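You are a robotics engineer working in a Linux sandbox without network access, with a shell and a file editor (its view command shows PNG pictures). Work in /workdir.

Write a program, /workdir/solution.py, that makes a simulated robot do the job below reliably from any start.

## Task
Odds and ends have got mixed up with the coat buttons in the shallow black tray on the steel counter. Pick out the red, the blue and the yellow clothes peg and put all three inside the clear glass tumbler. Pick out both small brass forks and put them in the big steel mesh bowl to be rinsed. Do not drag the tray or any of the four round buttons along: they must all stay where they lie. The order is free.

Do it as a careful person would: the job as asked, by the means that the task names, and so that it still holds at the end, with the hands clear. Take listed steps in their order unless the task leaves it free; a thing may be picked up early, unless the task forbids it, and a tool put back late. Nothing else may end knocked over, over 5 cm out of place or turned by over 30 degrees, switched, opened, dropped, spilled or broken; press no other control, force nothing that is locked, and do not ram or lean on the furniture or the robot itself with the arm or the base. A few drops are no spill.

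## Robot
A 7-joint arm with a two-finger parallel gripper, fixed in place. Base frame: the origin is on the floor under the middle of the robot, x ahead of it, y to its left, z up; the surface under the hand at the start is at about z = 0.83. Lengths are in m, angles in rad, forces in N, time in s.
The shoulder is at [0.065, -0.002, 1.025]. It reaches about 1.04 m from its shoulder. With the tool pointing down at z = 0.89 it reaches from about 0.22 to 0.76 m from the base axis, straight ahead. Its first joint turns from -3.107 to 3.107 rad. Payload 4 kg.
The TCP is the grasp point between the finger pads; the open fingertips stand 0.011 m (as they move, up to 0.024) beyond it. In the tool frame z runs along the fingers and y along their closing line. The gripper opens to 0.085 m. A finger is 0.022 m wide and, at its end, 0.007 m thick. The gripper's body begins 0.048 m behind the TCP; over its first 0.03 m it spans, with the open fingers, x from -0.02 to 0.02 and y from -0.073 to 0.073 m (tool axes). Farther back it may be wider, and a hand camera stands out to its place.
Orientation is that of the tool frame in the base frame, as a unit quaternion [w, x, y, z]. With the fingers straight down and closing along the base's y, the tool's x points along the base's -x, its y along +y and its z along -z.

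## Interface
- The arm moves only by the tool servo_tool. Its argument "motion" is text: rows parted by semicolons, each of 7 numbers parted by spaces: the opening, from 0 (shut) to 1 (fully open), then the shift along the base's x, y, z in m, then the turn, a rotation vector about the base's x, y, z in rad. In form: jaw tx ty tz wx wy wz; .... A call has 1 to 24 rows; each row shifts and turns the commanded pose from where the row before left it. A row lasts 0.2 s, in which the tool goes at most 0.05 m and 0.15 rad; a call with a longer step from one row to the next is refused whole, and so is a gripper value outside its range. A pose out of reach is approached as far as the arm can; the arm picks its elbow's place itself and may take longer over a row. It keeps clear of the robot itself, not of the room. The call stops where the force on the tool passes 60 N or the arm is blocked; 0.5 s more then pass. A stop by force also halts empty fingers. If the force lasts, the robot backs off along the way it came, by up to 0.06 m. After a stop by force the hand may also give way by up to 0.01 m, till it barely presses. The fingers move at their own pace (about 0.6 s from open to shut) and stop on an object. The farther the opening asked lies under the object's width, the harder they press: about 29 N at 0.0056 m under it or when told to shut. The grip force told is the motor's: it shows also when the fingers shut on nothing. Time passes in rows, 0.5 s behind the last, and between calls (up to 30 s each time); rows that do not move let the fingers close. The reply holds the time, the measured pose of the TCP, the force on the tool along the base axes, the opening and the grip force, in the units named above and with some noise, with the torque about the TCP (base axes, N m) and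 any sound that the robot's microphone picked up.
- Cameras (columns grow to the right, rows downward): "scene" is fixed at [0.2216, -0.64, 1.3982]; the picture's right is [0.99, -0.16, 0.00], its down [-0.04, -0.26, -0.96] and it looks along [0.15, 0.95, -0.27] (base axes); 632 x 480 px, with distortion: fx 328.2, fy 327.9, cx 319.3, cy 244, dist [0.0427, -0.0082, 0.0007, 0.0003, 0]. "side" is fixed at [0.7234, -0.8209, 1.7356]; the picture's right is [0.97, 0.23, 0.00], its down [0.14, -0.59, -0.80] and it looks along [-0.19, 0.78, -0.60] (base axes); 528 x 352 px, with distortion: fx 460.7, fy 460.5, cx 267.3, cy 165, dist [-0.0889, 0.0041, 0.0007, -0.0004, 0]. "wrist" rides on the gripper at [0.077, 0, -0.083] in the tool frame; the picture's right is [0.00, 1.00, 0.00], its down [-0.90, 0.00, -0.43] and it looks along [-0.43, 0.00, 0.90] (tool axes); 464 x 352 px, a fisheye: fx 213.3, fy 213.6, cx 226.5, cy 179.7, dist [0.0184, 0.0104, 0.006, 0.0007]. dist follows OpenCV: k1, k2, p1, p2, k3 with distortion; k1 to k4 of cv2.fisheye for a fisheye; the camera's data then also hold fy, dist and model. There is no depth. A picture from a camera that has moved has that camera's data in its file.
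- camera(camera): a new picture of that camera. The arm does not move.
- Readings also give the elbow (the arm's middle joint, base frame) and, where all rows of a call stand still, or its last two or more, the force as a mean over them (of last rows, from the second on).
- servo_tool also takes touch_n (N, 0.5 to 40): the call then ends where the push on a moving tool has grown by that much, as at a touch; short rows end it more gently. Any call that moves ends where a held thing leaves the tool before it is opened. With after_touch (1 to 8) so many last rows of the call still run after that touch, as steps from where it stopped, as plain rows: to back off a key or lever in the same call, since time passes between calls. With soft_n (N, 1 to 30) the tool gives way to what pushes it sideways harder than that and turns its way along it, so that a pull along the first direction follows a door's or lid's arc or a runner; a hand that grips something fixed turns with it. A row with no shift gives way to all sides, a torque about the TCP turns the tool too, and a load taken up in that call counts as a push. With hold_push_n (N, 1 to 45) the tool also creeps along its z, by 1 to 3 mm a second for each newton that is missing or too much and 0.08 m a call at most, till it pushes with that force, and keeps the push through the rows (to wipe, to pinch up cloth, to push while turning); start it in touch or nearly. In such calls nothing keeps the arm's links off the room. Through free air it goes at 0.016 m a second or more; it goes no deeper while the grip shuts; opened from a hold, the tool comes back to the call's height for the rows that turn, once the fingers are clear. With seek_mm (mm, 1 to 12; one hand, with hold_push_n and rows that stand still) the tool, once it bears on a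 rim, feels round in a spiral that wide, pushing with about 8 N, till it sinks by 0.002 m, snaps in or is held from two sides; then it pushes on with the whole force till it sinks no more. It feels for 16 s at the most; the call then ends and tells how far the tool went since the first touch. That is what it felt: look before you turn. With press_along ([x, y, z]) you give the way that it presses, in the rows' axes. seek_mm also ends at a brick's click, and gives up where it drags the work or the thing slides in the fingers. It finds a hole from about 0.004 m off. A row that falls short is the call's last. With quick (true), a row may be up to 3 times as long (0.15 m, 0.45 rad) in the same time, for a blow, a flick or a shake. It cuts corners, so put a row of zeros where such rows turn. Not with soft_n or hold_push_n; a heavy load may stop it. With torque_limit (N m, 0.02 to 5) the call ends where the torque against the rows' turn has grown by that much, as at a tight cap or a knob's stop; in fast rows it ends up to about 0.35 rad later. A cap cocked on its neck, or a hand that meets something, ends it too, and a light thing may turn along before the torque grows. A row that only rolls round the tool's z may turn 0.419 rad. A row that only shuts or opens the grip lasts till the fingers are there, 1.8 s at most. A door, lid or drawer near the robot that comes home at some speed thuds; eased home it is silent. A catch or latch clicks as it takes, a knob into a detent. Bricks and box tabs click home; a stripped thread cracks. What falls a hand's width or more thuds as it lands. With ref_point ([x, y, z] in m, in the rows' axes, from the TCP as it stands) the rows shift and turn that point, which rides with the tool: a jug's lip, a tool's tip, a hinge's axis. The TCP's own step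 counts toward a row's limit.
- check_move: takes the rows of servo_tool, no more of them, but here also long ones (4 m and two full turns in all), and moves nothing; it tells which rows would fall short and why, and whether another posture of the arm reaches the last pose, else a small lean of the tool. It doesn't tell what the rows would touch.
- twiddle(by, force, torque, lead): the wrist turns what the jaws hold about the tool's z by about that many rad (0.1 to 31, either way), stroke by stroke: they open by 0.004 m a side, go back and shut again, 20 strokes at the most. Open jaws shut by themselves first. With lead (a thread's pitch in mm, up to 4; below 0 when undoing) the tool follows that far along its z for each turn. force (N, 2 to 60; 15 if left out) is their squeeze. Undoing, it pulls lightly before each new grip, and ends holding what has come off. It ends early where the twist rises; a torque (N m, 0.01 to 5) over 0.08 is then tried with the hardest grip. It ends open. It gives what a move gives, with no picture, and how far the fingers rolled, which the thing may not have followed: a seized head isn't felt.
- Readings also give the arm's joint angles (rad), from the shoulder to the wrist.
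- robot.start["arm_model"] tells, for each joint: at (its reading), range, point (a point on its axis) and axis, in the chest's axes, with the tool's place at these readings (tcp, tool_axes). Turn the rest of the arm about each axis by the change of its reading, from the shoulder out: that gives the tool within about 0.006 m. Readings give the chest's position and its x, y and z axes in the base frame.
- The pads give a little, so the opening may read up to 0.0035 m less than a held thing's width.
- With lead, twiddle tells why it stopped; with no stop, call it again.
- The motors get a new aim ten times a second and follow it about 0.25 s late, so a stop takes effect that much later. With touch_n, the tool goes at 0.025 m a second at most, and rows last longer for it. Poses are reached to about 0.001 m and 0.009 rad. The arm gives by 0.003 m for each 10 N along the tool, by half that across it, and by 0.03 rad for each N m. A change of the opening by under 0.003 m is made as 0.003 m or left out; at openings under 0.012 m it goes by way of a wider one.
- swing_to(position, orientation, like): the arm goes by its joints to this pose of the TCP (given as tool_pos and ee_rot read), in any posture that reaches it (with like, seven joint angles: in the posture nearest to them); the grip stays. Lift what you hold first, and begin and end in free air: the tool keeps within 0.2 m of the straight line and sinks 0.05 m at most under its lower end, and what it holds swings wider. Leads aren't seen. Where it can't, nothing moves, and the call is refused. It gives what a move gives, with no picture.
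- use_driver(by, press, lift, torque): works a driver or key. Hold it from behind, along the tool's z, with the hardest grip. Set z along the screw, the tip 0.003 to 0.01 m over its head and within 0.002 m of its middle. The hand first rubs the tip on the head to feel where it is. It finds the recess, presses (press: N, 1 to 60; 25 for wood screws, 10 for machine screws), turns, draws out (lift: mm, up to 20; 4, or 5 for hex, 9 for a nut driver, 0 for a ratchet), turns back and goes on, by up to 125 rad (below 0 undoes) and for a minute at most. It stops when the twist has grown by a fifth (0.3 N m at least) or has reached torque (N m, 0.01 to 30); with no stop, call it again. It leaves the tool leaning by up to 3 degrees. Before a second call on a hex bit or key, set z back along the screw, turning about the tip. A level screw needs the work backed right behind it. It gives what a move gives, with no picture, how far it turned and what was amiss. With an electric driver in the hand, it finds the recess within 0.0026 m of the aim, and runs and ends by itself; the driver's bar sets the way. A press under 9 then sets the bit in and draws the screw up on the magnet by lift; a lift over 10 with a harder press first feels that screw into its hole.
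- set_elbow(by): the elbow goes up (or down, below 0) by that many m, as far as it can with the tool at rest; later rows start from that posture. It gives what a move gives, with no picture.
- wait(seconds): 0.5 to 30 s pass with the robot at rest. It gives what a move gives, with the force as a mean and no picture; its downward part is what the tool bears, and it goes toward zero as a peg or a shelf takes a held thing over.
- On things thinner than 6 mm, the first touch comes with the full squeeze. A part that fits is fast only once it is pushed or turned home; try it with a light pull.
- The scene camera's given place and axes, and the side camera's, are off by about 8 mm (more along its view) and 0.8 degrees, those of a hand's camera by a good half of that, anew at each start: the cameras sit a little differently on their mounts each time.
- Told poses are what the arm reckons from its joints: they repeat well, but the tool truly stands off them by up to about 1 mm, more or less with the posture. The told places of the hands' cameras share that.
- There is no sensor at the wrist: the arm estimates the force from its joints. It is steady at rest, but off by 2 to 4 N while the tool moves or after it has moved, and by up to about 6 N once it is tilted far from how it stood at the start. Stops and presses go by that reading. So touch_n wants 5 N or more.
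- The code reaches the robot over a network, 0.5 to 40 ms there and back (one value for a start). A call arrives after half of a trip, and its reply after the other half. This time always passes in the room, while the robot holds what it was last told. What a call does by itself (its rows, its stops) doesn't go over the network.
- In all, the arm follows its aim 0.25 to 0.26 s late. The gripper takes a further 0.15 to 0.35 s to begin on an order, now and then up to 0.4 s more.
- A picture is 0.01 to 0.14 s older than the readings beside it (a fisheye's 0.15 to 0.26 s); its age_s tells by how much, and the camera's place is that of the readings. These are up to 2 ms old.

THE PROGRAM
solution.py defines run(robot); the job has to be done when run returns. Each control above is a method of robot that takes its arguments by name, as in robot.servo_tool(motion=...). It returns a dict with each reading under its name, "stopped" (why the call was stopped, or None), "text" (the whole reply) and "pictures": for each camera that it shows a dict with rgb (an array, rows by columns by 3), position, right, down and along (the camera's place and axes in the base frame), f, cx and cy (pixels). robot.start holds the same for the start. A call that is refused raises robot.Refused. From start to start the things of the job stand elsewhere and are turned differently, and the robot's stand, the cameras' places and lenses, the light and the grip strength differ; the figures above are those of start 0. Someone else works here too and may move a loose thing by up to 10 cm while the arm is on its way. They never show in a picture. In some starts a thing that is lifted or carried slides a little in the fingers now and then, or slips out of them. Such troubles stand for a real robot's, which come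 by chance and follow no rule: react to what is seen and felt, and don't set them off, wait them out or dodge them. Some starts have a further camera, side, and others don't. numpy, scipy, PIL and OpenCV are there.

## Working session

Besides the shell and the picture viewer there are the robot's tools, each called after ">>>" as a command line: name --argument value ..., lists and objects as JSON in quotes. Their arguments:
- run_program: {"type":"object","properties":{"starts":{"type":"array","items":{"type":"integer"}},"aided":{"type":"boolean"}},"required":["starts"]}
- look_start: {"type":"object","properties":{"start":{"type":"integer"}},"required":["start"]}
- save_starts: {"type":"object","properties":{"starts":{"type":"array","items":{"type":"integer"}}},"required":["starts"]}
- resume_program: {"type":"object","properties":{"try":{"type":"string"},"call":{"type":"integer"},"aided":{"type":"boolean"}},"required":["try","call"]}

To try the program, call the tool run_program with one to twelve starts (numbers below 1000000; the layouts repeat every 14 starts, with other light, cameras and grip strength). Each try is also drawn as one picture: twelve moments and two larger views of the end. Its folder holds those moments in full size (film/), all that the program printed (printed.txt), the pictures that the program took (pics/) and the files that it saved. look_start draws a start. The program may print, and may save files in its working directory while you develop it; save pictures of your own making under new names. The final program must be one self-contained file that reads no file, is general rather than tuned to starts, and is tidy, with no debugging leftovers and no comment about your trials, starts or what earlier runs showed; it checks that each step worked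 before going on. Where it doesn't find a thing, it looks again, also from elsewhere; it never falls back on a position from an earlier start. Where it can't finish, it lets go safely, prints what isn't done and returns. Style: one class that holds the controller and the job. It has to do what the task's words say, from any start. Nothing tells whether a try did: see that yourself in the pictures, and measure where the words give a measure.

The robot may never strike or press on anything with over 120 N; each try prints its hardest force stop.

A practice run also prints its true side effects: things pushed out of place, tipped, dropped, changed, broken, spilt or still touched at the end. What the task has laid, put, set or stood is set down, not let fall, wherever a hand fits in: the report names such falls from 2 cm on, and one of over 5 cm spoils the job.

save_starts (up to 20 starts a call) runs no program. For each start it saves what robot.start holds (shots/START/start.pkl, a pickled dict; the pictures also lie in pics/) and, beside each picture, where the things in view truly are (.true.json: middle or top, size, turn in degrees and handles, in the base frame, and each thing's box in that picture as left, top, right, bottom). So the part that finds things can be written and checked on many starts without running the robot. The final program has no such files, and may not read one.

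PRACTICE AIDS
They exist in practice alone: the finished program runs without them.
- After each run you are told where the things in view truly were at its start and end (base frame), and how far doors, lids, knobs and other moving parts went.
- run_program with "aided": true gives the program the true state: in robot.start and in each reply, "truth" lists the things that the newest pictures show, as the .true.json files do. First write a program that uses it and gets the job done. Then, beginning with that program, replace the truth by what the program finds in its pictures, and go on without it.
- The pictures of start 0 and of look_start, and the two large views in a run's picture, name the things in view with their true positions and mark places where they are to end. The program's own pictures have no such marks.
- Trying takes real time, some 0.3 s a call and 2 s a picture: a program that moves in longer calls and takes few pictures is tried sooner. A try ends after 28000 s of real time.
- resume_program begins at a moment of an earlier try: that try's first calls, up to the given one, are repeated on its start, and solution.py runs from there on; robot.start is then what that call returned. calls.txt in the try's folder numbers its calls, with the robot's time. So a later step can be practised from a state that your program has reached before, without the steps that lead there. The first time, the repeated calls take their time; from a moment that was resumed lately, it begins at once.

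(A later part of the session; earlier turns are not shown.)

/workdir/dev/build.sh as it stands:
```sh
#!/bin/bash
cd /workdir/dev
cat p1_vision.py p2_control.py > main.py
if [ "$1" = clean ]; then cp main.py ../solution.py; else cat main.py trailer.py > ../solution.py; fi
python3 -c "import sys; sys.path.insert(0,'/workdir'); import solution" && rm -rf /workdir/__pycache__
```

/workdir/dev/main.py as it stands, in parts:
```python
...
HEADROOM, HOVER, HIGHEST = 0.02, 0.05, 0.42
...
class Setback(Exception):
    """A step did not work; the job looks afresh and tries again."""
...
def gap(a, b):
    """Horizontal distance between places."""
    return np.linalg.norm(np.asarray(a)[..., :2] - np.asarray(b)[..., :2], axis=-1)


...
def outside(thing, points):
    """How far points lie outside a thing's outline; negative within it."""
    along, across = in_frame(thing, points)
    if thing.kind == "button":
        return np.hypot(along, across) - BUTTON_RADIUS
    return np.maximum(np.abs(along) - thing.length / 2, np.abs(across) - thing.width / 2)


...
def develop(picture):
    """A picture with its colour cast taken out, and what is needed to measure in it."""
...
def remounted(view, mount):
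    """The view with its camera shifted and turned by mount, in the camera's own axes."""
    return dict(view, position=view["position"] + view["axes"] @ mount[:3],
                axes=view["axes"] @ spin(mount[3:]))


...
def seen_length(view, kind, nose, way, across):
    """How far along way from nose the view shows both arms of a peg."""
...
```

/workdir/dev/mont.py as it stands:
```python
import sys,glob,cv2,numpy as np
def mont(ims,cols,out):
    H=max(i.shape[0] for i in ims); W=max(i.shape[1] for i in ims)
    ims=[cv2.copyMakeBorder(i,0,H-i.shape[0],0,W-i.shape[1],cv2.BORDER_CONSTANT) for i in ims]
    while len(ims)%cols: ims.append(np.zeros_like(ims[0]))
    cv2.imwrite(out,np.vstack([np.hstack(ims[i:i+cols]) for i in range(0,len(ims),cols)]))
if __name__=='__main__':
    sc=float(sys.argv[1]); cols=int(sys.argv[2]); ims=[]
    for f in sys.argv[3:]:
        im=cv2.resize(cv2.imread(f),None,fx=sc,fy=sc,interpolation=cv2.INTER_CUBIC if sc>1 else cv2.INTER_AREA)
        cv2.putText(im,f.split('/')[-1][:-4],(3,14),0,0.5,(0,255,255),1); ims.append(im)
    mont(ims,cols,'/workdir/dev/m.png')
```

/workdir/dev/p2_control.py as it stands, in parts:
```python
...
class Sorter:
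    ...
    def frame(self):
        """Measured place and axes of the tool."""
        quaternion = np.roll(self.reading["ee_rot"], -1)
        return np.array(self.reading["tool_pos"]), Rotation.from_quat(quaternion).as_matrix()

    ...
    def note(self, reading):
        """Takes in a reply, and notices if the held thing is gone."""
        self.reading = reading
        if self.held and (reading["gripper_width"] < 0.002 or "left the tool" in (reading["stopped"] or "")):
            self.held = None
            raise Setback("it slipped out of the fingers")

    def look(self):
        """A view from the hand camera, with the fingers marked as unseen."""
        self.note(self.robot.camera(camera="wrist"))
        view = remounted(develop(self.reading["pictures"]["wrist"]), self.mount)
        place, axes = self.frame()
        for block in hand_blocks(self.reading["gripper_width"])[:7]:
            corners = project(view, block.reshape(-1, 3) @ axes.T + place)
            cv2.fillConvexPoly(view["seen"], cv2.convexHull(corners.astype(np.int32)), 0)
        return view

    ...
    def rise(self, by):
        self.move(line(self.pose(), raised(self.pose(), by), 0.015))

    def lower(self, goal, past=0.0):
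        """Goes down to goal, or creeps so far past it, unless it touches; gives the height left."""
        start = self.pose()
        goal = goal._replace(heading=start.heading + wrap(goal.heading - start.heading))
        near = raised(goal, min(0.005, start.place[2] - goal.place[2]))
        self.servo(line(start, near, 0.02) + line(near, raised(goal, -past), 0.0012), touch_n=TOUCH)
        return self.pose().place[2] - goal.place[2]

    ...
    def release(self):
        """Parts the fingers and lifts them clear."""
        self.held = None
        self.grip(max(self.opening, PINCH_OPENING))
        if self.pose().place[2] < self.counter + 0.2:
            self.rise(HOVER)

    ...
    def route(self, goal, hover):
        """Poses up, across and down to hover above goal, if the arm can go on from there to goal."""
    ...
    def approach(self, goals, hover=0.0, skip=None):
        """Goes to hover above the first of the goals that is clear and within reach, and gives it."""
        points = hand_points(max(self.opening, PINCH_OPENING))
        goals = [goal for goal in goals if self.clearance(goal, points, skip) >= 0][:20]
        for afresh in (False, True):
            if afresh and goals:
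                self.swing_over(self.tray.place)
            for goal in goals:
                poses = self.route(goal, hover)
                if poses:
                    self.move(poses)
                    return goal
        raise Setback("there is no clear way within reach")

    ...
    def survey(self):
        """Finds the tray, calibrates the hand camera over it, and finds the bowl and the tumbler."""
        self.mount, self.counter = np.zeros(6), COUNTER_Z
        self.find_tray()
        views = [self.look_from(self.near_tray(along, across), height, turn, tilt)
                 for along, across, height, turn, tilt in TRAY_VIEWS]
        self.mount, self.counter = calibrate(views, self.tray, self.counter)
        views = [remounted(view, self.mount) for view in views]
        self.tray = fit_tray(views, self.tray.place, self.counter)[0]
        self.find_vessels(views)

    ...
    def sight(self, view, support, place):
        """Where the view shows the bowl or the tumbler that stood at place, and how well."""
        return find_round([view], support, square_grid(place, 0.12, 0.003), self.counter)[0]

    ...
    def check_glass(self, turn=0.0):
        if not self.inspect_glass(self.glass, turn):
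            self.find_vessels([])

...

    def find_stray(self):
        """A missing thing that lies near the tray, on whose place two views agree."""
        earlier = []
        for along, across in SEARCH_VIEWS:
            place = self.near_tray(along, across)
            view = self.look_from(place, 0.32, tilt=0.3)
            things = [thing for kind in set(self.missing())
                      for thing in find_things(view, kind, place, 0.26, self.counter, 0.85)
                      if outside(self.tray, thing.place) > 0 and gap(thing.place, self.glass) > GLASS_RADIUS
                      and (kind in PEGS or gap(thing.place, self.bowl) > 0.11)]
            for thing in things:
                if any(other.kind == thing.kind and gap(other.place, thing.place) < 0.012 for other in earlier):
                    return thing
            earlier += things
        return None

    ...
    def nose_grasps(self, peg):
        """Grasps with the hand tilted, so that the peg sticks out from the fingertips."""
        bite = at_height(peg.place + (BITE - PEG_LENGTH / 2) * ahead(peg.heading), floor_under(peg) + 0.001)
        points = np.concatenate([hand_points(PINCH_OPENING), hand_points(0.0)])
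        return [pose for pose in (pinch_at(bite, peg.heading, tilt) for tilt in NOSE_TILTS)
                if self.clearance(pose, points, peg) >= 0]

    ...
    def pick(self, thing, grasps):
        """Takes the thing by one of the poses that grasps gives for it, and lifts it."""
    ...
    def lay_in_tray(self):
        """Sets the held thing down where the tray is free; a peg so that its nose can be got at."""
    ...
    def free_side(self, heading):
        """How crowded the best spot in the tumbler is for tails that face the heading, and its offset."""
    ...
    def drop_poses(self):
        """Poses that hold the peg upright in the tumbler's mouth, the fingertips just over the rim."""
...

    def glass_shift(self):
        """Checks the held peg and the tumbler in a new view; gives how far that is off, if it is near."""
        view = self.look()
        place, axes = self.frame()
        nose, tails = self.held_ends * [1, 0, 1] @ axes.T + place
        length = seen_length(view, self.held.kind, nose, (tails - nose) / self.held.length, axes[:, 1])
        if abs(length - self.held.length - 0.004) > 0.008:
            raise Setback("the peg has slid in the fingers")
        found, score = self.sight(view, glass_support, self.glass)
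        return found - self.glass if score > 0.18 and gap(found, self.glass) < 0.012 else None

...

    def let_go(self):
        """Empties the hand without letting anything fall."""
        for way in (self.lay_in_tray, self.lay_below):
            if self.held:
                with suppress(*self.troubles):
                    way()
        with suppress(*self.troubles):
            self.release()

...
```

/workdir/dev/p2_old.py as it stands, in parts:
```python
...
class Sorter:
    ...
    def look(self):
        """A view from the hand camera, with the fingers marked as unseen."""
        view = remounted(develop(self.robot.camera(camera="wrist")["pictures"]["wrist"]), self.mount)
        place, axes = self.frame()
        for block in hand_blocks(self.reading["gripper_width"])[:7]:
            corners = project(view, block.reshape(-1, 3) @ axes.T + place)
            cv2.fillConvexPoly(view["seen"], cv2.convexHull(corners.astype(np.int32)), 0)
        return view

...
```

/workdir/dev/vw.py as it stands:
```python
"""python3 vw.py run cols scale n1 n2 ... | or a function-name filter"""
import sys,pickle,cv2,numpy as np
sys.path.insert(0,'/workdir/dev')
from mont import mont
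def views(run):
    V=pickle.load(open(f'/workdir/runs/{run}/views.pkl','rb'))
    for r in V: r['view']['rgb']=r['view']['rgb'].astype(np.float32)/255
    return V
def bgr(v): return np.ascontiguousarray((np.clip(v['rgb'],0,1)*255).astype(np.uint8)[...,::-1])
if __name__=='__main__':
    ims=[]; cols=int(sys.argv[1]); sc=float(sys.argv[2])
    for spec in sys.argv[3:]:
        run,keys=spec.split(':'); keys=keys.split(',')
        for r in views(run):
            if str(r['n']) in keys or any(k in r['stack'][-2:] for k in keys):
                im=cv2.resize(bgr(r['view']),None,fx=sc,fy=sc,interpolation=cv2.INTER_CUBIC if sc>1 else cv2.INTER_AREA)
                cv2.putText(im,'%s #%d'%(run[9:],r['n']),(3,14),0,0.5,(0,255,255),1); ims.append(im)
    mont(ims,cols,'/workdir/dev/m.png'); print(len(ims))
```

```bash
cd /workdir && python3 - <<'E'
s=open('dev/p2_control.py').read()
a=s.index("    def glass_shift(self):"); b=s.index("    def let_go(self):")
s=s[:a]+'''    def peg_has_slid(self, view):
        place, axes = self.frame()
        nose, tails = self.held_ends * [1, 0, 1] @ axes.T + place
        length = seen_length(view, self.held.kind, nose, (tails - nose) / self.held.length, axes[:, 1])
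        return abs(length - self.held.length) > 0.007

    def enter_glass(self):
        """Lowers the held peg into the tumbler; tells whether it is seen to hang in it."""
        goal = self.approach(self.drop_poses(), 0.065)
        view = self.look()
        if self.peg_has_slid(view):
            raise Setback("the peg has slid in the fingers")
        found, score = self.sight(view, glass_support, self.glass)
        if score < 0.2 or gap(found, self.glass) > 0.012:
            return False
        left = self.lower(goal._replace(place=goal.place + found - self.glass + self.free_side(goal.heading)[1]))
        again, score = self.sight(self.look(), glass_support, found)
        if left < 0.01 and score > 0.15 and gap(again, found) < 0.02:
            return True
        self.rise(0.065 - left)
        return False

    def glass_peg(self, peg):
        """Takes a peg and lets it into the tumbler, or first lays it so that its nose can be taken."""
        if outside(self.tray, peg.place) > 0 or not any(self.route(pose, HOVER) for pose in self.nose_grasps(peg)):
            self.pick(peg, self.upright_grasps)
            self.lay_in_tray()
            return
        self.pick(peg, self.nose_grasps)
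        for _ in range(4):
            if self.enter_glass():
                self.release()
                self.check_glass()
                return
            self.check_glass()
        raise Setback("the peg could not be let into the tumbler")

'''+s[b:]
open('dev/p2_control.py','w').write(s)
E
dev/build.sh
```

```text
(no output)
```

>>> run_program --starts '[20,21,22,23,24,25]' --aided true

```text
start 20: the program ran to its end; ended at 7 s after 3 calls; force stops 0; side effects: none; picture: runs/012_start20/film.png
truly, at the start (base frame, m): red clothes peg middle [0.404, -0.345, 0.839], turned -90.0 degrees; glass tumbler middle [0.391, -0.608, 0.885], turned -12.0 degrees; blue clothes peg middle [0.41, -0.441, 0.839], turned 0.0 degrees; yellow clothes peg middle [0.57, -0.346, 0.839], turned 0.0 degrees; brass fruit fork middle [0.575, -0.425, 0.836], turned -60.0 degrees; mesh rinsing bowl middle [0.465, -0.1, 0.893], turned -90.0 degrees; brass fruit fork middle [0.49, -0.385, 0.836], turned -90.0 degrees; grey coat button middle [0.375, -0.39, 0.837], turned -90.0 degrees; white coat button middle [0.455, -0.335, 0.837], turned -90.0 degrees; brown coat button middle [0.525, -0.435, 0.837], turned -90.0 degrees; green coat button middle [0.61, -0.385, 0.837], turned -90.0 degrees; red clothes peg one arm middle [0.416, -0.344, 0.839], turned to -0.0 degrees (shut 0.0, open 24.0); blue clothes peg one arm middle [0.409, -0.429, 0.839], turned to -0.0 degrees (shut 0.0, open 24.0)
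truly, at the end (base frame, m): red clothes peg middle [0.404, -0.345, 0.839], turned -90.0 degrees; glass tumbler middle [0.391, -0.608, 0.885], turned -12.0 degrees; blue clothes peg middle [0.41, -0.441, 0.839], turned 0.0 degrees; yellow clothes peg middle [0.57, -0.346, 0.839], turned 0.0 degrees; brass fruit fork middle [0.575, -0.425, 0.836], turned -60.0 degrees; mesh rinsing bowl middle [0.465, -0.1, 0.893], turned -90.0 degrees; brass fruit fork middle [0.49, -0.385, 0.836], turned -90.0 degrees; grey coat button middle [0.375, -0.39, 0.837], turned -90.0 degrees; white coat button middle [0.455, -0.335, 0.837], turned -90.0 degrees; brown coat button middle [0.525, -0.435, 0.837], turned -90.0 degrees; green coat button middle [0.61, -0.385, 0.837], turned -90.0 degrees; red clothes peg one arm middle [0.416, -0.344, 0.839], turned to -0.0 degrees (shut 0.0, open 24.0); vacuum flask cap middle [0.75, -0.29, 1.075], turned -90.0 degrees; baking tray middle [0.49, -0.385, 0.842], turned 0.0 degrees; blue clothes peg one arm middle [0.409, -0.429, 0.839], turned to -0.0 degrees (shut 0.0, open 24.0); sea salt jar middle [0.765, -0.36, 1.182], turned -94.0 degrees
truly, parts that move: red clothes peg one arm turns from 0 (shut) to 24 (open) degrees: -0 at the start, -0 to -0 on the way, -0 at the end; blue clothes peg one arm turns from 0 (shut) to 24 (open) degrees: -0 at the start, -0 to -0 on the way, -0 at the end
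n.py", line 749, in find_tray
    view = self.look()
  File "solution.py", line 1118, in look
    v = _look(self); v['n'] = self.robot.n
  File "solution.py", line 580, in look
    place, axes = self.frame()
                  ~~~~~~~~~~^^
  File "solution.py", line 561, in frame
    quaternion = np.roll(self.reading["ee_rot"], -1)
                         ~~~~~~~~~~~~^^^^^^^^^^
KeyError: 'ee_rot'

start 21: the program ran to its end; ended at 9 s after 3 calls; force stops 0; side effects: none; picture: runs/012_start21/film.png
truly, at the start (base frame, m): red clothes peg middle [0.494, 0.077, 0.839], turned -45.0 degrees; glass tumbler middle [0.695, -0.138, 0.885], turned -133.0 degrees; blue clothes peg middle [0.567, 0.013, 0.839], turned 45.0 degrees; yellow clothes peg middle [0.613, 0.194, 0.839], turned 45.0 degrees; brass fruit fork middle [0.672, 0.142, 0.836], turned -15.0 degrees; mesh rinsing bowl middle [0.364, 0.294, 0.893], turned -45.0 degrees; brass fruit fork middle [0.583, 0.11, 0.836], turned -45.0 degrees; grey coat button middle [0.506, 0.025, 0.837], turned -45.0 degrees; white coat button middle [0.523, 0.12, 0.837], turned -45.0 degrees; brown coat button middle [0.643, 0.099, 0.837], turned -45.0 degrees; green coat button middle [0.668, 0.195, 0.837], turned -45.0 degrees; red clothes peg one arm middle [0.502, 0.087, 0.839], turned to -0.0 degrees (shut 0.0, open 24.0); blue clothes peg one arm middle [0.557, 0.021, 0.839], turned to -0.0 degrees (shut 0.0, open 24.0); baking tray middle [0.583, 0.11, 0.842], turned 45.0 degrees
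truly, at the end (base frame, m): red clothes peg middle [0.494, 0.077, 0.839], turned -45.0 degrees; glass tumbler middle [0.695, -0.138, 0.885], turned -133.0 degrees; blue clothes peg middle [0.567, 0.013, 0.839], turned 45.0 degrees; yellow clothes peg middle [0.613, 0.194, 0.839], turned 45.0 degrees; brass fruit fork middle [0.672, 0.142, 0.836], turned -15.0 degrees; mesh rinsing bowl middle [0.364, 0.294, 0.893], turned -45.0 degrees; brass fruit fork middle [0.583, 0.11, 0.836], turned -45.0 degrees; grey coat button middle [0.506, 0.025, 0.837], turned -45.0 degrees; white coat button middle [0.523, 0.12, 0.837], turned -45.0 degrees; brown coat button middle [0.643, 0.099, 0.837], turned -45.0 degrees; green coat button middle [0.668, 0.195, 0.837], turned -45.0 degrees; red clothes peg one arm middle [0.502, 0.087, 0.839], turned to -0.0 degrees (shut 0.0, open 24.0); sea salt jar middle [0.76, 0.322, 1.182], turned -49.0 degrees; vacuum flask cap middle [0.7, 0.361, 1.075], turned -45.0 degrees; roasted sesame jar middle [0.714, 0.368, 1.182], turned -57.0 degrees; black pepper jar middle [0.806, 0.276, 1.182], turned -41.0 degrees
truly, parts that move: red clothes peg one arm turns from 0 (shut) to 24 (open) degrees: -0 at the start, -0 to -0 on the way, -0 at the end; blue clothes peg one arm turns from 0 (shut) to 24 (open) degrees: -0 at the start, -0 to -0 on the way, -0 at the end
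n.py", line 749, in find_tray
    view = self.look()
  File "solution.py", line 1118, in look
    v = _look(self); v['n'] = self.robot.n
  File "solution.py", line 580, in look
    place, axes = self.frame()
                  ~~~~~~~~~~^^
  File "solution.py", line 561, in frame
    quaternion = np.roll(self.reading["ee_rot"], -1)
                         ~~~~~~~~~~~~^^^^^^^^^^
KeyError: 'ee_rot'

start 22: the program ran to its end; ended at 10 s after 3 calls; force stops 0; side effects: none; picture: runs/012_start22/film.png
truly, at the start (base frame, m): red clothes peg middle [0.404, -0.345, 0.839], turned -90.0 degrees; glass tumbler middle [0.345, -0.635, 0.885], turned 89.0 degrees; blue clothes peg middle [0.41, -0.441, 0.839], turned 0.0 degrees; yellow clothes peg middle [0.57, -0.346, 0.839], turned 0.0 degrees; brass fruit fork middle [0.575, -0.425, 0.836], turned -60.0 degrees; mesh rinsing bowl middle [0.465, -0.1, 0.893], turned -90.0 degrees; brass fruit fork middle [0.49, -0.385, 0.836], turned -90.0 degrees; grey coat button middle [0.375, -0.39, 0.837], turned -90.0 degrees; white coat button middle [0.455, -0.335, 0.837], turned -90.0 degrees; brown coat button middle [0.525, -0.435, 0.837], turned -90.0 degrees; green coat button middle [0.61, -0.385, 0.837], turned -90.0 degrees; red clothes peg one arm middle [0.416, -0.344, 0.839], turned to -0.0 degrees (shut 0.0, open 24.0); small brown pot lid middle [0.71, -0.09, 1.072], turned -90.0 degrees
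truly, at the end (base frame, m): red clothes peg middle [0.404, -0.345, 0.839], turned -90.0 degrees; glass tumbler middle [0.345, -0.635, 0.885], turned 89.0 degrees; blue clothes peg middle [0.41, -0.441, 0.839], turned 0.0 degrees; yellow clothes peg middle [0.57, -0.346, 0.839], turned 0.0 degrees; brass fruit fork middle [0.575, -0.425, 0.836], turned -60.0 degrees; mesh rinsing bowl middle [0.465, -0.1, 0.893], turned -90.0 degrees; brass fruit fork middle [0.49, -0.385, 0.836], turned -90.0 degrees; grey coat button middle [0.375, -0.39, 0.837], turned -90.0 degrees; white coat button middle [0.455, -0.335, 0.837], turned -90.0 degrees; brown coat button middle [0.525, -0.435, 0.837], turned -90.0 degrees; green coat button middle [0.61, -0.385, 0.837], turned -90.0 degrees; red clothes peg one arm middle [0.416, -0.344, 0.839], turned to -0.0 degrees (shut 0.0, open 24.0); blue clothes peg one arm middle [0.409, -0.429, 0.839], turned to -0.0 degrees (shut 0.0, open 24.0); baking tray middle [0.49, -0.385, 0.842], turned 0.0 degrees; vacuum flask cap middle [0.75, -0.29, 1.075], turned -90.0 degrees; sea salt jar middle [0.765, -0.36, 1.182], turned -94.0 degrees
truly, parts that move: red clothes peg one arm turns from 0 (shut) to 24 (open) degrees: -0 at the start, -0 to -0 on the way, -0 at the end; blue clothes peg one arm turns from 0 (shut) to 24 (open) degrees: -0 at the start, -0 to -0 on the way, -0 at the end
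n.py", line 749, in find_tray
    view = self.look()
  File "solution.py", line 1118, in look
    v = _look(self); v['n'] = self.robot.n
  File "solution.py", line 580, in look
    place, axes = self.frame()
                  ~~~~~~~~~~^^
  File "solution.py", line 561, in frame
    quaternion = np.roll(self.reading["ee_rot"], -1)
                         ~~~~~~~~~~~~^^^^^^^^^^
KeyError: 'ee_rot'

start 23: the program ran to its end; ended at 8 s after 3 calls; force stops 0; side effects: none; picture: runs/012_start23/film.png
truly, at the start (base frame, m): red clothes peg middle [0.404, -0.345, 0.839], turned -90.0 degrees; glass tumbler middle [0.517, -0.633, 0.885], turned -10.0 degrees; blue clothes peg middle [0.41, -0.441, 0.839], turned 0.0 degrees; yellow clothes peg middle [0.57, -0.346, 0.839], turned 0.0 degrees; brass fruit fork middle [0.575, -0.425, 0.836], turned -60.0 degrees; mesh rinsing bowl middle [0.465, -0.1, 0.893], turned -90.0 degrees; brass fruit fork middle [0.49, -0.385, 0.836], turned -90.0 degrees; grey coat button middle [0.375, -0.39, 0.837], turned -90.0 degrees; white coat button middle [0.455, -0.335, 0.837], turned -90.0 degrees; brown coat button middle [0.525, -0.435, 0.837], turned -90.0 degrees; green coat button middle [0.61, -0.385, 0.837], turned -90.0 degrees; red clothes peg one arm middle [0.416, -0.344, 0.839], turned to -0.0 degrees (shut 0.0, open 24.0); blue clothes peg one arm middle [0.409, -0.429, 0.839], turned to -0.0 degrees (shut 0.0, open 24.0); baking tray middle [0.49, -0.385, 0.842], turned 0.0 degrees
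truly, at the end (base frame, m): red clothes peg middle [0.404, -0.345, 0.839], turned -90.0 degrees; glass tumbler middle [0.517, -0.633, 0.885], turned -10.0 degrees; blue clothes peg middle [0.41, -0.441, 0.839], turned 0.0 degrees; yellow clothes peg middle [0.57, -0.346, 0.839], turned 0.0 degrees; brass fruit fork middle [0.575, -0.425, 0.836], turned -60.0 degrees; mesh rinsing bowl middle [0.465, -0.1, 0.893], turned -90.0 degrees; brass fruit fork middle [0.49, -0.385, 0.836], turned -90.0 degrees; grey coat button middle [0.375, -0.39, 0.837], turned -90.0 degrees; white coat button middle [0.455, -0.335, 0.837], turned -90.0 degrees; brown coat button middle [0.525, -0.435, 0.837], turned -90.0 degrees; green coat button middle [0.61, -0.385, 0.837], turned -90.0 degrees; vacuum flask cap middle [0.75, -0.29, 1.075], turned -90.0 degrees; red clothes peg one arm middle [0.416, -0.344, 0.839], turned to -0.0 degrees (shut 0.0, open 24.0); sea salt jar middle [0.765, -0.36, 1.182], turned -94.0 degrees; roasted sesame jar middle [0.765, -0.295, 1.182], turned -102.0 degrees; baking tray middle [0.49, -0.385, 0.842], turned 0.0 degrees
truly, parts that move: red clothes peg one arm turns from 0 (shut) to 24 (open) degrees: -0 at the start, -0 to -0 on the way, -0 at the end; blue clothes peg one arm turns from 0 (shut) to 24 (open) degrees: -0 at the start, -0 to -0 on the way, -0 at the end
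n.py", line 749, in find_tray
    view = self.look()
  File "solution.py", line 1118, in look
    v = _look(self); v['n'] = self.robot.n
  File "solution.py", line 580, in look
    place, axes = self.frame()
                  ~~~~~~~~~~^^
  File "solution.py", line 561, in frame
    quaternion = np.roll(self.reading["ee_rot"], -1)
                         ~~~~~~~~~~~~^^^^^^^^^^
KeyError: 'ee_rot'

start 24: the program ran to its end; ended at 9 s after 3 calls; force stops 0; side effects: none; picture: runs/012_start24/film.png
truly, at the start (base frame, m): red clothes peg middle [0.459, 0.112, 0.839], turned -45.0 degrees; glass tumbler middle [0.627, -0.096, 0.885], turned -7.0 degrees; blue clothes peg middle [0.531, 0.049, 0.839], turned 45.0 degrees; yellow clothes peg middle [0.577, 0.229, 0.839], turned 45.0 degrees; brass fruit fork middle [0.636, 0.177, 0.836], turned -15.0 degrees; mesh rinsing bowl middle [0.329, 0.329, 0.893], turned -45.0 degrees; brass fruit fork middle [0.548, 0.145, 0.836], turned -45.0 degrees; grey coat button middle [0.47, 0.06, 0.837], turned -45.0 degrees; white coat button middle [0.488, 0.156, 0.837], turned -45.0 degrees; brown coat button middle [0.608, 0.135, 0.837], turned -45.0 degrees; green coat button middle [0.633, 0.23, 0.837], turned -45.0 degrees; red clothes peg one arm middle [0.466, 0.122, 0.839], turned to -0.0 degrees (shut 0.0, open 24.0); blue clothes peg one arm middle [0.522, 0.056, 0.839], turned to -0.0 degrees (shut 0.0, open 24.0); baking tray middle [0.548, 0.145, 0.842], turned 45.0 degrees; roasted sesame jar middle [0.679, 0.403, 1.182], turned -57.0 degrees; chilli flakes jar middle [0.633, 0.449, 1.182], turned -65.0 degrees
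truly, at the end (base frame, m): red clothes peg middle [0.459, 0.112, 0.839], turned -45.0 degrees; glass tumbler middle [0.627, -0.096, 0.885], turned -7.0 degrees; blue clothes peg middle [0.531, 0.049, 0.839], turned 45.0 degrees; yellow clothes peg middle [0.577, 0.229, 0.839], turned 45.0 degrees; brass fruit fork middle [0.636, 0.177, 0.836], turned -15.0 degrees; mesh rinsing bowl middle [0.329, 0.329, 0.893], turned -45.0 degrees; brass fruit fork middle [0.548, 0.145, 0.836], turned -45.0 degrees; grey coat button middle [0.47, 0.06, 0.837], turned -45.0 degrees; white coat button middle [0.488, 0.156, 0.837], turned -45.0 degrees; brown coat button middle [0.608, 0.135, 0.837], turned -45.0 degrees; green coat button middle [0.633, 0.23, 0.837], turned -45.0 degrees; vacuum flask cap middle [0.665, 0.396, 1.075], turned -45.0 degrees; roasted sesame jar middle [0.679, 0.403, 1.182], turned -57.0 degrees; sea salt jar middle [0.725, 0.357, 1.182], turned -49.0 degrees; chilli flakes jar middle [0.633, 0.449, 1.182], turned -65.0 degrees; black pepper jar middle [0.771, 0.311, 1.182], turned -41.0 degrees
truly, parts that move: red clothes peg one arm turns from 0 (shut) to 24 (open) degrees: -0 at the start, -0 to -0 on the way, -0 at the end; blue clothes peg one arm turns from 0 (shut) to 24 (open) degrees: -0 at the start, -0 to -0 on the way, -0 at the end
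n.py", line 749, in find_tray
    view = self.look()
  File "solution.py", line 1118, in look
    v = _look(self); v['n'] = self.robot.n
  File "solution.py", line 580, in look
    place, axes = self.frame()
                  ~~~~~~~~~~^^
  File "solution.py", line 561, in frame
    quaternion = np.roll(self.reading["ee_rot"], -1)
                         ~~~~~~~~~~~~^^^^^^^^^^
KeyError: 'ee_rot'

start 25: the program ran to its end; ended at 10 s after 3 calls; force stops 0; side effects: none; picture: runs/012_start25/film.png
truly, at the start (base frame, m): red clothes peg middle [0.494, 0.077, 0.839], turned -45.0 degrees; glass tumbler middle [0.697, -0.053, 0.885], turned -161.0 degrees; blue clothes peg middle [0.567, 0.013, 0.839], turned 45.0 degrees; yellow clothes peg middle [0.613, 0.194, 0.839], turned 45.0 degrees; brass fruit fork middle [0.672, 0.142, 0.836], turned -15.0 degrees; mesh rinsing bowl middle [0.364, 0.294, 0.893], turned -45.0 degrees; brass fruit fork middle [0.583, 0.11, 0.836], turned -45.0 degrees; grey coat button middle [0.506, 0.025, 0.837], turned -45.0 degrees; white coat button middle [0.523, 0.12, 0.837], turned -45.0 degrees; brown coat button middle [0.643, 0.099, 0.837], turned -45.0 degrees; green coat button middle [0.668, 0.195, 0.837], turned -45.0 degrees; blue clothes peg one arm middle [0.557, 0.021, 0.839], turned to -0.0 degrees (shut 0.0, open 24.0); red clothes peg one arm middle [0.502, 0.087, 0.839], turned to -0.0 degrees (shut 0.0, open 24.0)
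truly, at the end (base frame, m): red clothes peg middle [0.494, 0.077, 0.839], turned -45.0 degrees; glass tumbler middle [0.697, -0.053, 0.885], turned -161.0 degrees; blue clothes peg middle [0.567, 0.013, 0.839], turned 45.0 degrees; yellow clothes peg middle [0.613, 0.194, 0.839], turned 45.0 degrees; brass fruit fork middle [0.672, 0.142, 0.836], turned -15.0 degrees; mesh rinsing bowl middle [0.364, 0.294, 0.893], turned -45.0 degrees; brass fruit fork middle [0.583, 0.11, 0.836], turned -45.0 degrees; grey coat button middle [0.506, 0.025, 0.837], turned -45.0 degrees; white coat button middle [0.523, 0.12, 0.837], turned -45.0 degrees; brown coat button middle [0.643, 0.099, 0.837], turned -45.0 degrees; green coat button middle [0.668, 0.195, 0.837], turned -45.0 degrees; sea salt jar middle [0.76, 0.322, 1.182], turned -49.0 degrees; vacuum flask cap middle [0.7, 0.361, 1.075], turned -45.0 degrees; roasted sesame jar middle [0.714, 0.368, 1.182], turned -57.0 degrees; black pepper jar middle [0.806, 0.276, 1.182], turned -41.0 degrees; blue lidded jar cap middle [0.739, 0.28, 0.965], turned -45.0 degrees
truly, parts that move: blue clothes peg one arm turns from 0 (shut) to 24 (open) degrees: -0 at the start, -0 to -0 on the way, -0 at the end; red clothes peg one arm turns from 0 (shut) to 24 (open) degrees: -0 at the start, -0 to -0 on the way, -0 at the end
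n.py", line 749, in find_tray
    view = self.look()
  File "solution.py", line 1118, in look
    v = _look(self); v['n'] = self.robot.n
  File "solution.py", line 580, in look
    place, axes = self.frame()
                  ~~~~~~~~~~^^
  File "solution.py", line 561, in frame
    quaternion = np.roll(self.reading["ee_rot"], -1)
                         ~~~~~~~~~~~~^^^^^^^^^^
KeyError: 'ee_rot'
```

```bash
cd /workdir && python3 - <<'E'
s=open('dev/p2_control.py').read()
a='''        self.note(self.robot.camera(camera="wrist"))
        view = remounted(develop(self.reading["pictures"]["wrist"]), self.mount)
'''
b='''        view = remounted(develop(self.robot.camera(camera="wrist")["pictures"]["wrist"]), self.mount)
'''
assert a in s
open('dev/p2_control.py','w').write(s.replace(a,b))
E
dev/build.sh
cat > dev/summ.py <<'E'
"""python3 dev/summ.py RUN...: setbacks, stops, end state"""
import sys,re,glob,os
for pat in sys.argv[1:]:
  for d in sorted(glob.glob('/workdir/runs/'+pat+'*'),key=lambda p:(p.split('/')[-1][:3],int(p.split('start')[-1]))):
    if not os.path.exists(d+'/debug.txt'): print(d,'no debug'); continue
    L=open(d+'/debug.txt').read().split('\n'); ev=[]; n=0; last=''
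    for l in L:
        s=l.strip(); m=re.match(r'#(\d+)',s)
        if m: n=m.group(1)
        if s.startswith('! '):
            w=s.split(':',1)[1][:60]
            if (n,w)!=last: ev.append('#%s %s%s'%(n,s[2:].split(':')[0],w)); last=(n,w)
        elif s.startswith('> ') and s.split()[1] in('find_stray','find_vessels','swing_over','lay_below') and int(n)>20: ev.append('#%s %s'%(n,s.split()[1]))
        elif m and 'stopped' in s and 'TOUCH' not in s and 'left the tool' not in s: ev.append('#%s %s'%(n,s[s.find('stopped'):][:70]))
        elif s.startswith('calibrate'): ev.append('z'+s[-7:-1])
    print(d.split('/')[-1],'calls',n,'|',' ; '.join(ev))
E
```

```text
(no output)
```

>>> run_program --starts '[24]' --aided true

```text
start 24: the program ran to its end; ended at 471 s after 291 calls; force stops 0; side effects: none; picture: runs/013_start24/film.png
truly, at the start (base frame, m): red clothes peg middle [0.459, 0.112, 0.839], turned -45.0 degrees; glass tumbler middle [0.627, -0.096, 0.885], turned -7.0 degrees; blue clothes peg middle [0.531, 0.049, 0.839], turned 45.0 degrees; yellow clothes peg middle [0.577, 0.229, 0.839], turned 45.0 degrees; brass fruit fork middle [0.636, 0.177, 0.836], turned -15.0 degrees; mesh rinsing bowl middle [0.329, 0.329, 0.893], turned -45.0 degrees; brass fruit fork middle [0.548, 0.145, 0.836], turned -45.0 degrees; grey coat button middle [0.47, 0.06, 0.837], turned -45.0 degrees; white coat button middle [0.488, 0.156, 0.837], turned -45.0 degrees; brown coat button middle [0.608, 0.135, 0.837], turned -45.0 degrees; green coat button middle [0.633, 0.23, 0.837], turned -45.0 degrees; red clothes peg one arm middle [0.466, 0.122, 0.839], turned to -0.0 degrees (shut 0.0, open 24.0); blue clothes peg one arm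 middle [0.522, 0.056, 0.839], turned to -0.0 degrees (shut 0.0, open 24.0); baking tray middle [0.548, 0.145, 0.842], turned 45.0 degrees; roasted sesame jar middle [0.679, 0.403, 1.182], turned -57.0 degrees; chilli flakes jar middle [0.633, 0.449, 1.182], turned -65.0 degrees
truly, at the end (base frame, m): red clothes peg middle [0.642, -0.1, 0.871], turned -149.0 degrees; glass tumbler middle [0.627, -0.096, 0.885], turned -7.0 degrees; blue clothes peg middle [0.63, -0.081, 0.871], turned 163.0 degrees; yellow clothes peg middle [0.621, -0.095, 0.871], turned 111.0 degrees; brass fruit fork middle [0.314, 0.306, 0.837], turned -15.0 degrees; mesh rinsing bowl middle [0.329, 0.329, 0.893], turned -45.0 degrees; brass fruit fork middle [0.344, 0.352, 0.837], turned -45.0 degrees; grey coat button middle [0.47, 0.06, 0.837], turned -45.0 degrees; white coat button middle [0.488, 0.156, 0.837], turned -45.0 degrees; brown coat button middle [0.608, 0.135, 0.837], turned -45.0 degrees; green coat button middle [0.633, 0.23, 0.837], turned -45.0 degrees; red clothes peg one arm middle [0.632, -0.104, 0.877], turned to -0.0 degrees (shut 0.0, open 24.0); yellow clothes peg one arm middle [0.617, -0.084, 0.872], turned to -0.0 degrees (shut 0.0, open 24.0); blue clothes peg one arm middle [0.634, -0.092, 0.872], turned to -0.0 degrees (shut 0.0, open 24.0); pink scouring wad middle [0.752, -0.231, 0.858]; dish soap block middle [0.799, -0.106, 0.848], turned -45.0 degrees
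truly, parts that move: red clothes peg one arm turns from 0 (shut) to 24 (open) degrees: -0 at the start, -0 to -0 on the way, -0 at the end; blue clothes peg one arm turns from 0 (shut) to 24 (open) degrees: -0 at the start, -0 to -0 on the way, -0 at the end; yellow clothes peg one arm turns from 0 (shut) to 24 (open) degrees: -0 at the start, -0 to -0 on the way, -0 at the end
Setback: it slipped out of the fingers
Setback: the move fell short
Setback: the move fell short
Setback: the fingers did not get hold of it
Done.
```

```bash
cd /workdir && python3 dev/summ.py 013; grep -nE "T |! |^> |  > (pick|lay|enter|find_str)|stopped" runs/013_start24/debug.txt | grep -v TOUCH | cut -c1-210 | sed -n 12,110p
```

```text
013_start24 calls 291 | z0.8304 ; #70 swing_over ; #104 approach Setback('it slipped out of the fingers') ; #135 find_vessels ; #152 approach Setback('the move fell short') ; #154 stopped in row 16: the arm was blocked (hand on something outside) ; #154 approach Setback('the move was stopped: stopped in row 16: the arm w ; #154 lay_below ; #156 swing_over ; z0.8303 ; #172 find_vessels ; #213 swing_over ; #214 swing_over Setback('the move fell short') ; #227 swing_over ; #259 pick Setback('the fingers did not get hold of it')
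17:       T green coat button [0.633, 0.23, 0.837] yaw -45.0 tilt 0
66:> inspect_tray  0.0000
76:> bowl_fork  brass([0.5480 0.1455 0.8364] -45 L118 W12)
77:  > pick  brass([0.5480 0.1455 0.8364] -45 L118 W12) upright_grasps
94:     T brass fruit fork [0.342, 0.351, 0.983] yaw -45.0 tilt 0
109:       T brass fruit fork [0.344, 0.352, 0.837] yaw -45.0 tilt 0
114:> inspect_tray  0.0000
124:> bowl_fork  brass([0.6372 0.1762 0.8364] -15 L119 W12)
125:  > pick  brass([0.6372 0.1762 0.8364] -15 L119 W12) upright_grasps
142:     T brass fruit fork [0.313, 0.305, 0.984] yaw -15.0 tilt 1
157:       T brass fruit fork [0.314, 0.306, 0.837] yaw -15.0 tilt 0
162:> inspect_tray  0.0000
176:> glass_peg  blue([0.5270 0.0522 0.8399] 44 L72 W26)
177:  > pick  blue([0.5270 0.0522 0.8399] 44 L72 W26) nose_grasps
190:  > enter_glass 
195:       T blue clothes peg [0.636, -0.096, 1.002] yaw 109.0 tilt 84
204:       T blue clothes peg [0.639, -0.102, 0.935] yaw 111.0 tilt 84
215:       T glass tumbler [0.626, -0.096, 0.885] yaw -7.0 tilt 0
216:       T blue clothes peg [0.638, -0.085, 0.871] yaw 170.0 tilt 76
221:> inspect_tray  0.0000
231:> glass_peg  yellow([0.5736 0.2331 0.8399] 45 L71 W26)
232:  > pick  yellow([0.5736 0.2331 0.8399] 45 L71 W26) nose_grasps
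245:  > enter_glass 
248:      #104 servo24 t183.6 [0.5504, 0.2101, 0.9758] F[-1.3, 1.2, 0.4] w0.0000 g19 q[-0.7, 0.7, -1.2, 2.1, -1.1, -0.2, 1.8] stopped in row 4: the held thing left the tool
249:    ! approach: Setback('it slipped out of the fingers')
250:  ! enter_glass: Setback('it slipped out of the fingers')
251:! glass_peg: Setback('it slipped out of the fingers')
252:> let_go 
256:> inspect_tray  0.0000
260:     T yellow clothes peg [0.584, 0.212, 0.839] yaw 30.0 tilt 180
267:> glass_peg  yellow([0.5879 0.2063 0.8399] 29 L72 W26)
268:  > pick  yellow([0.5879 0.2063 0.8399] 29 L72 W26) nose_grasps
281:  > enter_glass 
286:       T yellow clothes peg [0.633, -0.1, 1.008] yaw -122.0 tilt 96
295:       T yellow clothes peg [0.627, -0.106, 0.943] yaw -124.0 tilt 96
305:       T yellow clothes peg [0.612, -0.091, 0.969] yaw 15.0 tilt 155
310:  > enter_glass 
315:       T yellow clothes peg [0.637, -0.101, 1.008] yaw -121.0 tilt 96
327:       T yellow clothes peg [0.612, -0.094, 0.97] yaw 15.0 tilt 155
335:       T yellow clothes peg [0.33, 0.247, 1.041] yaw 46.0 tilt 147
340:       T yellow clothes peg [0.626, -0.052, 1.041] yaw 46.0 tilt 146
347:         T yellow clothes peg [0.301, 0.309, 1.002] yaw 48.0 tilt 146
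362:      ! approach: Setback('the move fell short')
363:    ! inspect_glass: Setback('the move fell short')
364:  ! find_vessels: Setback('the move fell short')
365:! glass_peg: Setback('the move fell short')
366:> let_go 
367:  > lay_in_tray 
369:      #154 servo24 t266.4 [0.6955, 0.126, 1.0975] F[-0.4, 1.5, 1.3] w0.0119 g23 q[-0.1, 0.3, -0.3, 1.8, 0.2, -0.0, -0.1] stops so far: 1 stopped in row 16: the arm was blocked (hand on something outside)
370:    ! approach: Setback('the move was stopped: stopped in row 16: the arm was blocked (hand on something outside); the commanded pose is now the measured one')
371:  ! lay_in_tray: Setback('the move was stopped: stopped in row 16: the arm was blocked (hand on something outside); the commanded pose is now the measured one')
372:  > lay_below 
378:> survey 
385:       T yellow clothes peg [0.515, 0.03, 0.839] yaw -157.0 tilt 180
434:> inspect_tray  0.0000
444:> glass_peg  yellow([0.5125 0.0374 0.8398] -161 L68 W21)
446:  > pick  yellow([0.5125 0.0374 0.8398] -161 L68 W21) nose_grasps
461:  > enter_glass 
481:      ! swing_over: Setback('the move fell short')
482:    ! approach: Setback('the move fell short')
483:  ! enter_glass: Setback('the move fell short')
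484:! glass_peg: Setback('the move fell short')
485:> let_go 
486:  > lay_in_tray 
503:> inspect_tray  0.0000
507:     T yellow clothes peg [0.545, 0.066, 0.839] yaw 45.0 tilt 180
518:> glass_peg  yellow([0.5490 0.0604 0.8398] 43 L69 W26)
519:  > pick  yellow([0.5490 0.0604 0.8398] 43 L69 W26) nose_grasps
532:  > enter_glass 
538:       T yellow clothes peg [0.634, -0.1, 1.007] yaw -141.0 tilt 96
547:       T yellow clothes peg [0.625, -0.107, 0.943] yaw -141.0 tilt 96
559:       T yellow clothes peg [0.615, -0.099, 0.871] yaw 121.0 tilt 90
564:> inspect_tray  0.0000
574:> glass_peg  red([0.4623 0.1170 0.8398] -45 L72 W25)
575:  > pick  red([0.4623 0.1170 0.8398] -45 L72 W25) upright_grasps
588:  ! pick: Setback('the fingers did not get hold of it')
589:! glass_peg: Setback('the fingers did not get hold of it')
590:> let_go 
594:> inspect_tray  0.0000
598:     T red clothes peg [0.514, 0.094, 0.839] yaw -20.0 tilt 0
605:> glass_peg  red([0.5153 0.0992 0.8398] -21 L72 W25)
606:  > pick  red([0.5153 0.0992 0.8398] -21 L72 W25) nose_grasps
619:  > enter_glass 
624:       T red clothes peg [0.634, -0.099, 1.008] yaw 102.0 tilt 84
633:       T red clothes peg [0.634, -0.109, 0.942] yaw 102.0 tilt 84
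644:       T red clothes peg [0.642, -0.1, 0.871] yaw -149.0 tilt 94
645:       T blue clothes peg [0.63, -0.081, 0.871] yaw 163.0 tilt 90
646:       T yellow clothes peg [0.621, -0.095, 0.871] yaw 111.0 tilt 90
651:> inspect_tray  0.0000
661:> inspect_bowl  [0.3260 0.3280 0.8303] 0.0000
669:> inspect_glass  [0.6280 -0.0980 0.8303] 0.0000
```

```bash
cd /workdir && sed -n '281,378p' runs/013_start24/debug.txt | cut -c1-230; python3 dev/vw.py 4 0.9 013_start24:96,121,123,126,129,131,133,135,138,141,144,147
```

```text
  > enter_glass 
    > approach  (P([0.6160 -0.1032 0.9775] -144 -34) ..16) 0.0650
      #118 servo24 t206.3 [0.5911, 0.022, 1.0384] F[-2.3, 1.0, -0.8] w0.0136 g23 q[-0.4, 0.3, -0.2, 1.9, -0.8, 0.6, -0.5] 
      #119 servo15 t209.8 [0.615, -0.1042, 1.0422] F[-2.4, 0.9, 0.8] w0.0136 g23 q[-0.4, 0.4, 0.2, 1.5, -0.7, 1.0, -1.7] 
    < P([0.6160 -0.1032 0.9775] -144 -34)
       T yellow clothes peg [0.633, -0.1, 1.008] yaw -122.0 tilt 96
    #120 look
    > peg_has_slid  view120
      seen_length view120 yellow -> 0.0750
    < False
    find_round glass_support -> (([0.6282 -0.0970 0.8304], 0.2760))
    > lower  P([0.6087 -0.1107 0.9775] -144 -34)
      #121 servo10 t214.1 [0.609, -0.1108, 0.9776] F[-1.4, 1.7, 0.3] w0.0136 g22 q[-0.4, 0.5, 0.1, 1.7, -0.8, 0.9, -1.5] 
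    < 0.0001
       T yellow clothes peg [0.627, -0.106, 0.943] yaw -124.0 tilt 96
    #122 look
    find_round glass_support -> (([0.6332 -0.1530 0.8304], 0.2097))
    #123 servo6 t216.0 [0.6086, -0.1103, 1.0428] F[-0.8, -0.4, 0.0] w0.0136 g22 q[-0.4, 0.4, 0.2, 1.5, -0.7, 1.1, -1.7] 
  < False
  > inspect_glass  [0.6268 -0.0960 0.8304] 0.0000
    > approach  (P([0.5929 -0.1036 1.0026] 13 25) ..18)
      #125 servo24 t221.4 [0.5951, -0.1042, 1.0182] F[-1.3, -0.7, 1.5] w0.0133 g23 q[-0.5, 0.4, -0.2, 1.6, -0.2, 0.8, 0.3] 
      #126 servo6 t223.1 [0.5931, -0.1029, 1.002] F[-1.8, 1.0, 2.4] w0.0133 g23 q[-0.5, 0.4, -0.3, 1.7, -0.2, 0.7, 0.6] 
    < P([0.5929 -0.1036 1.0026] 13 25)
       T yellow clothes peg [0.612, -0.091, 0.969] yaw 15.0 tilt 155
    #127 look
    find_round glass_support -> (([0.6282 -0.0970 0.8304], 0.2969))
    pegs_within view127 -> {'blue': 305, 'yellow': 557}
  < True
  > enter_glass 
    > approach  (P([0.6175 -0.1042 0.9775] -144 -34) ..16) 0.0650
      #129 servo24 t228.8 [0.6163, -0.1052, 1.0398] F[-0.7, 0.0, 0.5] w0.0133 g23 q[-0.3, 0.4, 0.2, 1.5, -0.7, 1.0, -1.4] 
      #130 servo6 t230.5 [0.6187, -0.1057, 1.0426] F[-1.5, 0.9, 0.2] w0.0133 g23 q[-0.3, 0.4, 0.2, 1.5, -0.7, 1.1, -1.7] 
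    < P([0.6175 -0.1042 0.9775] -144 -34)
       T yellow clothes peg [0.637, -0.101, 1.008] yaw -121.0 tilt 96
    #131 look
    > peg_has_slid  view131
      seen_length view131 yellow -> 0.0750
    < False
    find_round glass_support -> (([0.6693 -0.2110 0.8304], 0.2833))
  < False
  > inspect_glass  [0.6282 -0.0970 0.8304] 0.0000
    > approach  (P([0.5944 -0.1046 1.0026] 13 25) ..18)
      #133 servo24 t236.0 [0.5968, -0.1058, 1.0202] F[-1.1, 0.5, 0.1] w0.0133 g23 q[-0.5, 0.4, -0.2, 1.6, -0.2, 0.8, 0.3] 
      #134 servo6 t237.7 [0.594, -0.1058, 1.0031] F[0.5, 0.2, 1.8] w0.0133 g23 q[-0.5, 0.4, -0.3, 1.7, -0.2, 0.8, 0.6] 
    < P([0.5944 -0.1046 1.0026] 13 25)
       T yellow clothes peg [0.612, -0.094, 0.97] yaw 15.0 tilt 155
    #135 look
    find_round glass_support -> (([0.6278 -0.0965 0.8304], 0.2658))
  < False
  > find_vessels  ()
    > approach  (P([0.3234 0.2306 1.0783] 45 17) ..18)
      #137 servo23 t243.1 [0.3236, 0.2305, 1.0778] F[-1.0, 1.3, 0.7] w0.0133 g23 q[-0.2, -0.1, -0.7, 1.9, -0.2, 1.1, 0.3] 
    < P([0.3234 0.2306 1.0783] 45 17)
       T yellow clothes peg [0.33, 0.247, 1.041] yaw 46.0 tilt 147
    #138 look
    > approach  (P([0.6196 -0.0671 1.0783] 45 17) ..18)
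      #140 servo19 t247.5 [0.6188, -0.0676, 1.0778] F[-1.7, 0.7, -0.9] w0.0133 g23 q[-0.5, 0.5, -0.4, 1.1, -0.1, 1.3, 0.9] 
    < P([0.6196 -0.0671 1.0783] 45 17)
       T yellow clothes peg [0.626, -0.052, 1.041] yaw 46.0 tilt 146
    #141 look
    find_round bowl_support -> (([0.3293 0.3280 0.8304], 0.4042), ([0.6598 0.0540 0.8304], 0.1243))
    > inspect_bowl  [0.3293 0.3280 0.8304]
      > approach  (P([0.2945 0.2934 1.0383] 45 17) ..18)
        #143 servo23 t253.4 [0.2942, 0.2925, 1.0384] F[-0.8, -0.2, 1.1] w0.0128 g22 q[0.1, -0.0, -0.8, 1.9, 0.0, 0.9, -0.1] 
      < P([0.2945 0.2934 1.0383] 45 17)
         T yellow clothes peg [0.301, 0.309, 1.002] yaw 48.0 tilt 146
      #144 look
      find_round bowl_support -> (([0.3293 0.3295 0.8304], 0.5516))
      find_things view144 brass -> (brass([0.3444 0.3516 0.8374] -46 L119 W12))
    < True
    find_round glass_support -> (([0.9408 -0.0835 0.8304], 0.2238), ([0.8963 -0.1705 0.8304], 0.2036), ([0.6273 -0.0955 0.8304], 0.1820), ([0.8153 0.0050 0.8304], 0.1420))
    > inspect_glass  [0.9408 -0.0835 0.8304]
      > approach  (P([0.9072 -0.0924 1.0026] 15 25) ..18)
        #145 check (row 14: joint 4 at its end (1 is at the shoulder); short by 0.05 m an
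        #146 check (row 13: joint 4 at its end (1 is at the shoulder); short by 0.016 m a
        #147 check (row 12: joint 7 at its end (1 is at the shoulder); short by 0.037 m a
        #148 check (row 12: joint 4 at its end (1 is at the shoulder); short by 0.017 m a
        #149 check (row 14: joint 4 at its end (1 is at the shoulder); short by 0.015 m a
        #151 servo24 t259.6 [0.8329, -0.0225, 1.0648] F[-0.9, 0.8, 0.6] w0.0119 g23 q[-0.1, 0.8, -0.4, 0.9, 0.5, 1.0, -0.3] 
        #152 servo8 t262.1 [0.9364, -0.0797, 1.0599] F[0.1, 1.6, 16.3] w0.0119 g23 q[-0.1, 1.1, -0.1, 0.3, 0.2, 1.1, -0.2] 
      ! approach: Setback('the move fell short')
    ! inspect_glass: Setback('the move fell short')
  ! find_vessels: Setback('the move fell short')
! glass_peg: Setback('the move fell short')
> let_go 
  > lay_in_tray 
    > approach  (P([0.5887 0.1741 0.8597] 22 50) ..8) 0.0500
      #154 servo24 t266.4 [0.6955, 0.126, 1.0975] F[-0.4, 1.5, 1.3] w0.0119 g23 q[-0.1, 0.3, -0.3, 1.8, 0.2, -0.0, -0.1] stops so far: 1 stopped in row 16: the arm was blocked (hand on something outside)
    ! approach: Setback('the move was stopped: stopped in row 16: the arm was blocked (hand on something outside); the commanded pose is now the measured one')
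  ! lay_in_tray: Setback('the move was stopped: stopped in row 16: the arm was blocked (hand on something outside); the commanded pose is now the measured one')
  > lay_below 
    > lower  P([0.6955 0.1260 0.8544] 14 58)
      #155 servo18 t267.5 [0.6962, 0.1239, 1.0959] F[-1.6, -0.1, 3.1] w0.0119 g22 q[-0.1, 0.3, -0.3, 1.9, 0.2, -0.0, -0.1] stops so far: 1 stopped in row 1: TOUCH
    < 0.2415
  > release 
    #156 servo1 t268.6 [0.6969, 0.1234, 1.0988] F[2.4, -0.6, 4.0] w0.0281 g0 q[-0.0, 0.3, -0.3, 1.9, 0.2, -0.0, -0.1] heard: thud stops so far: 1
> survey 
5
```

```bash
cd /workdir && python3 dev/vw.py 4 0.95 013_start24:120,122,127,131,135,144,91,93
```

```text
7
```

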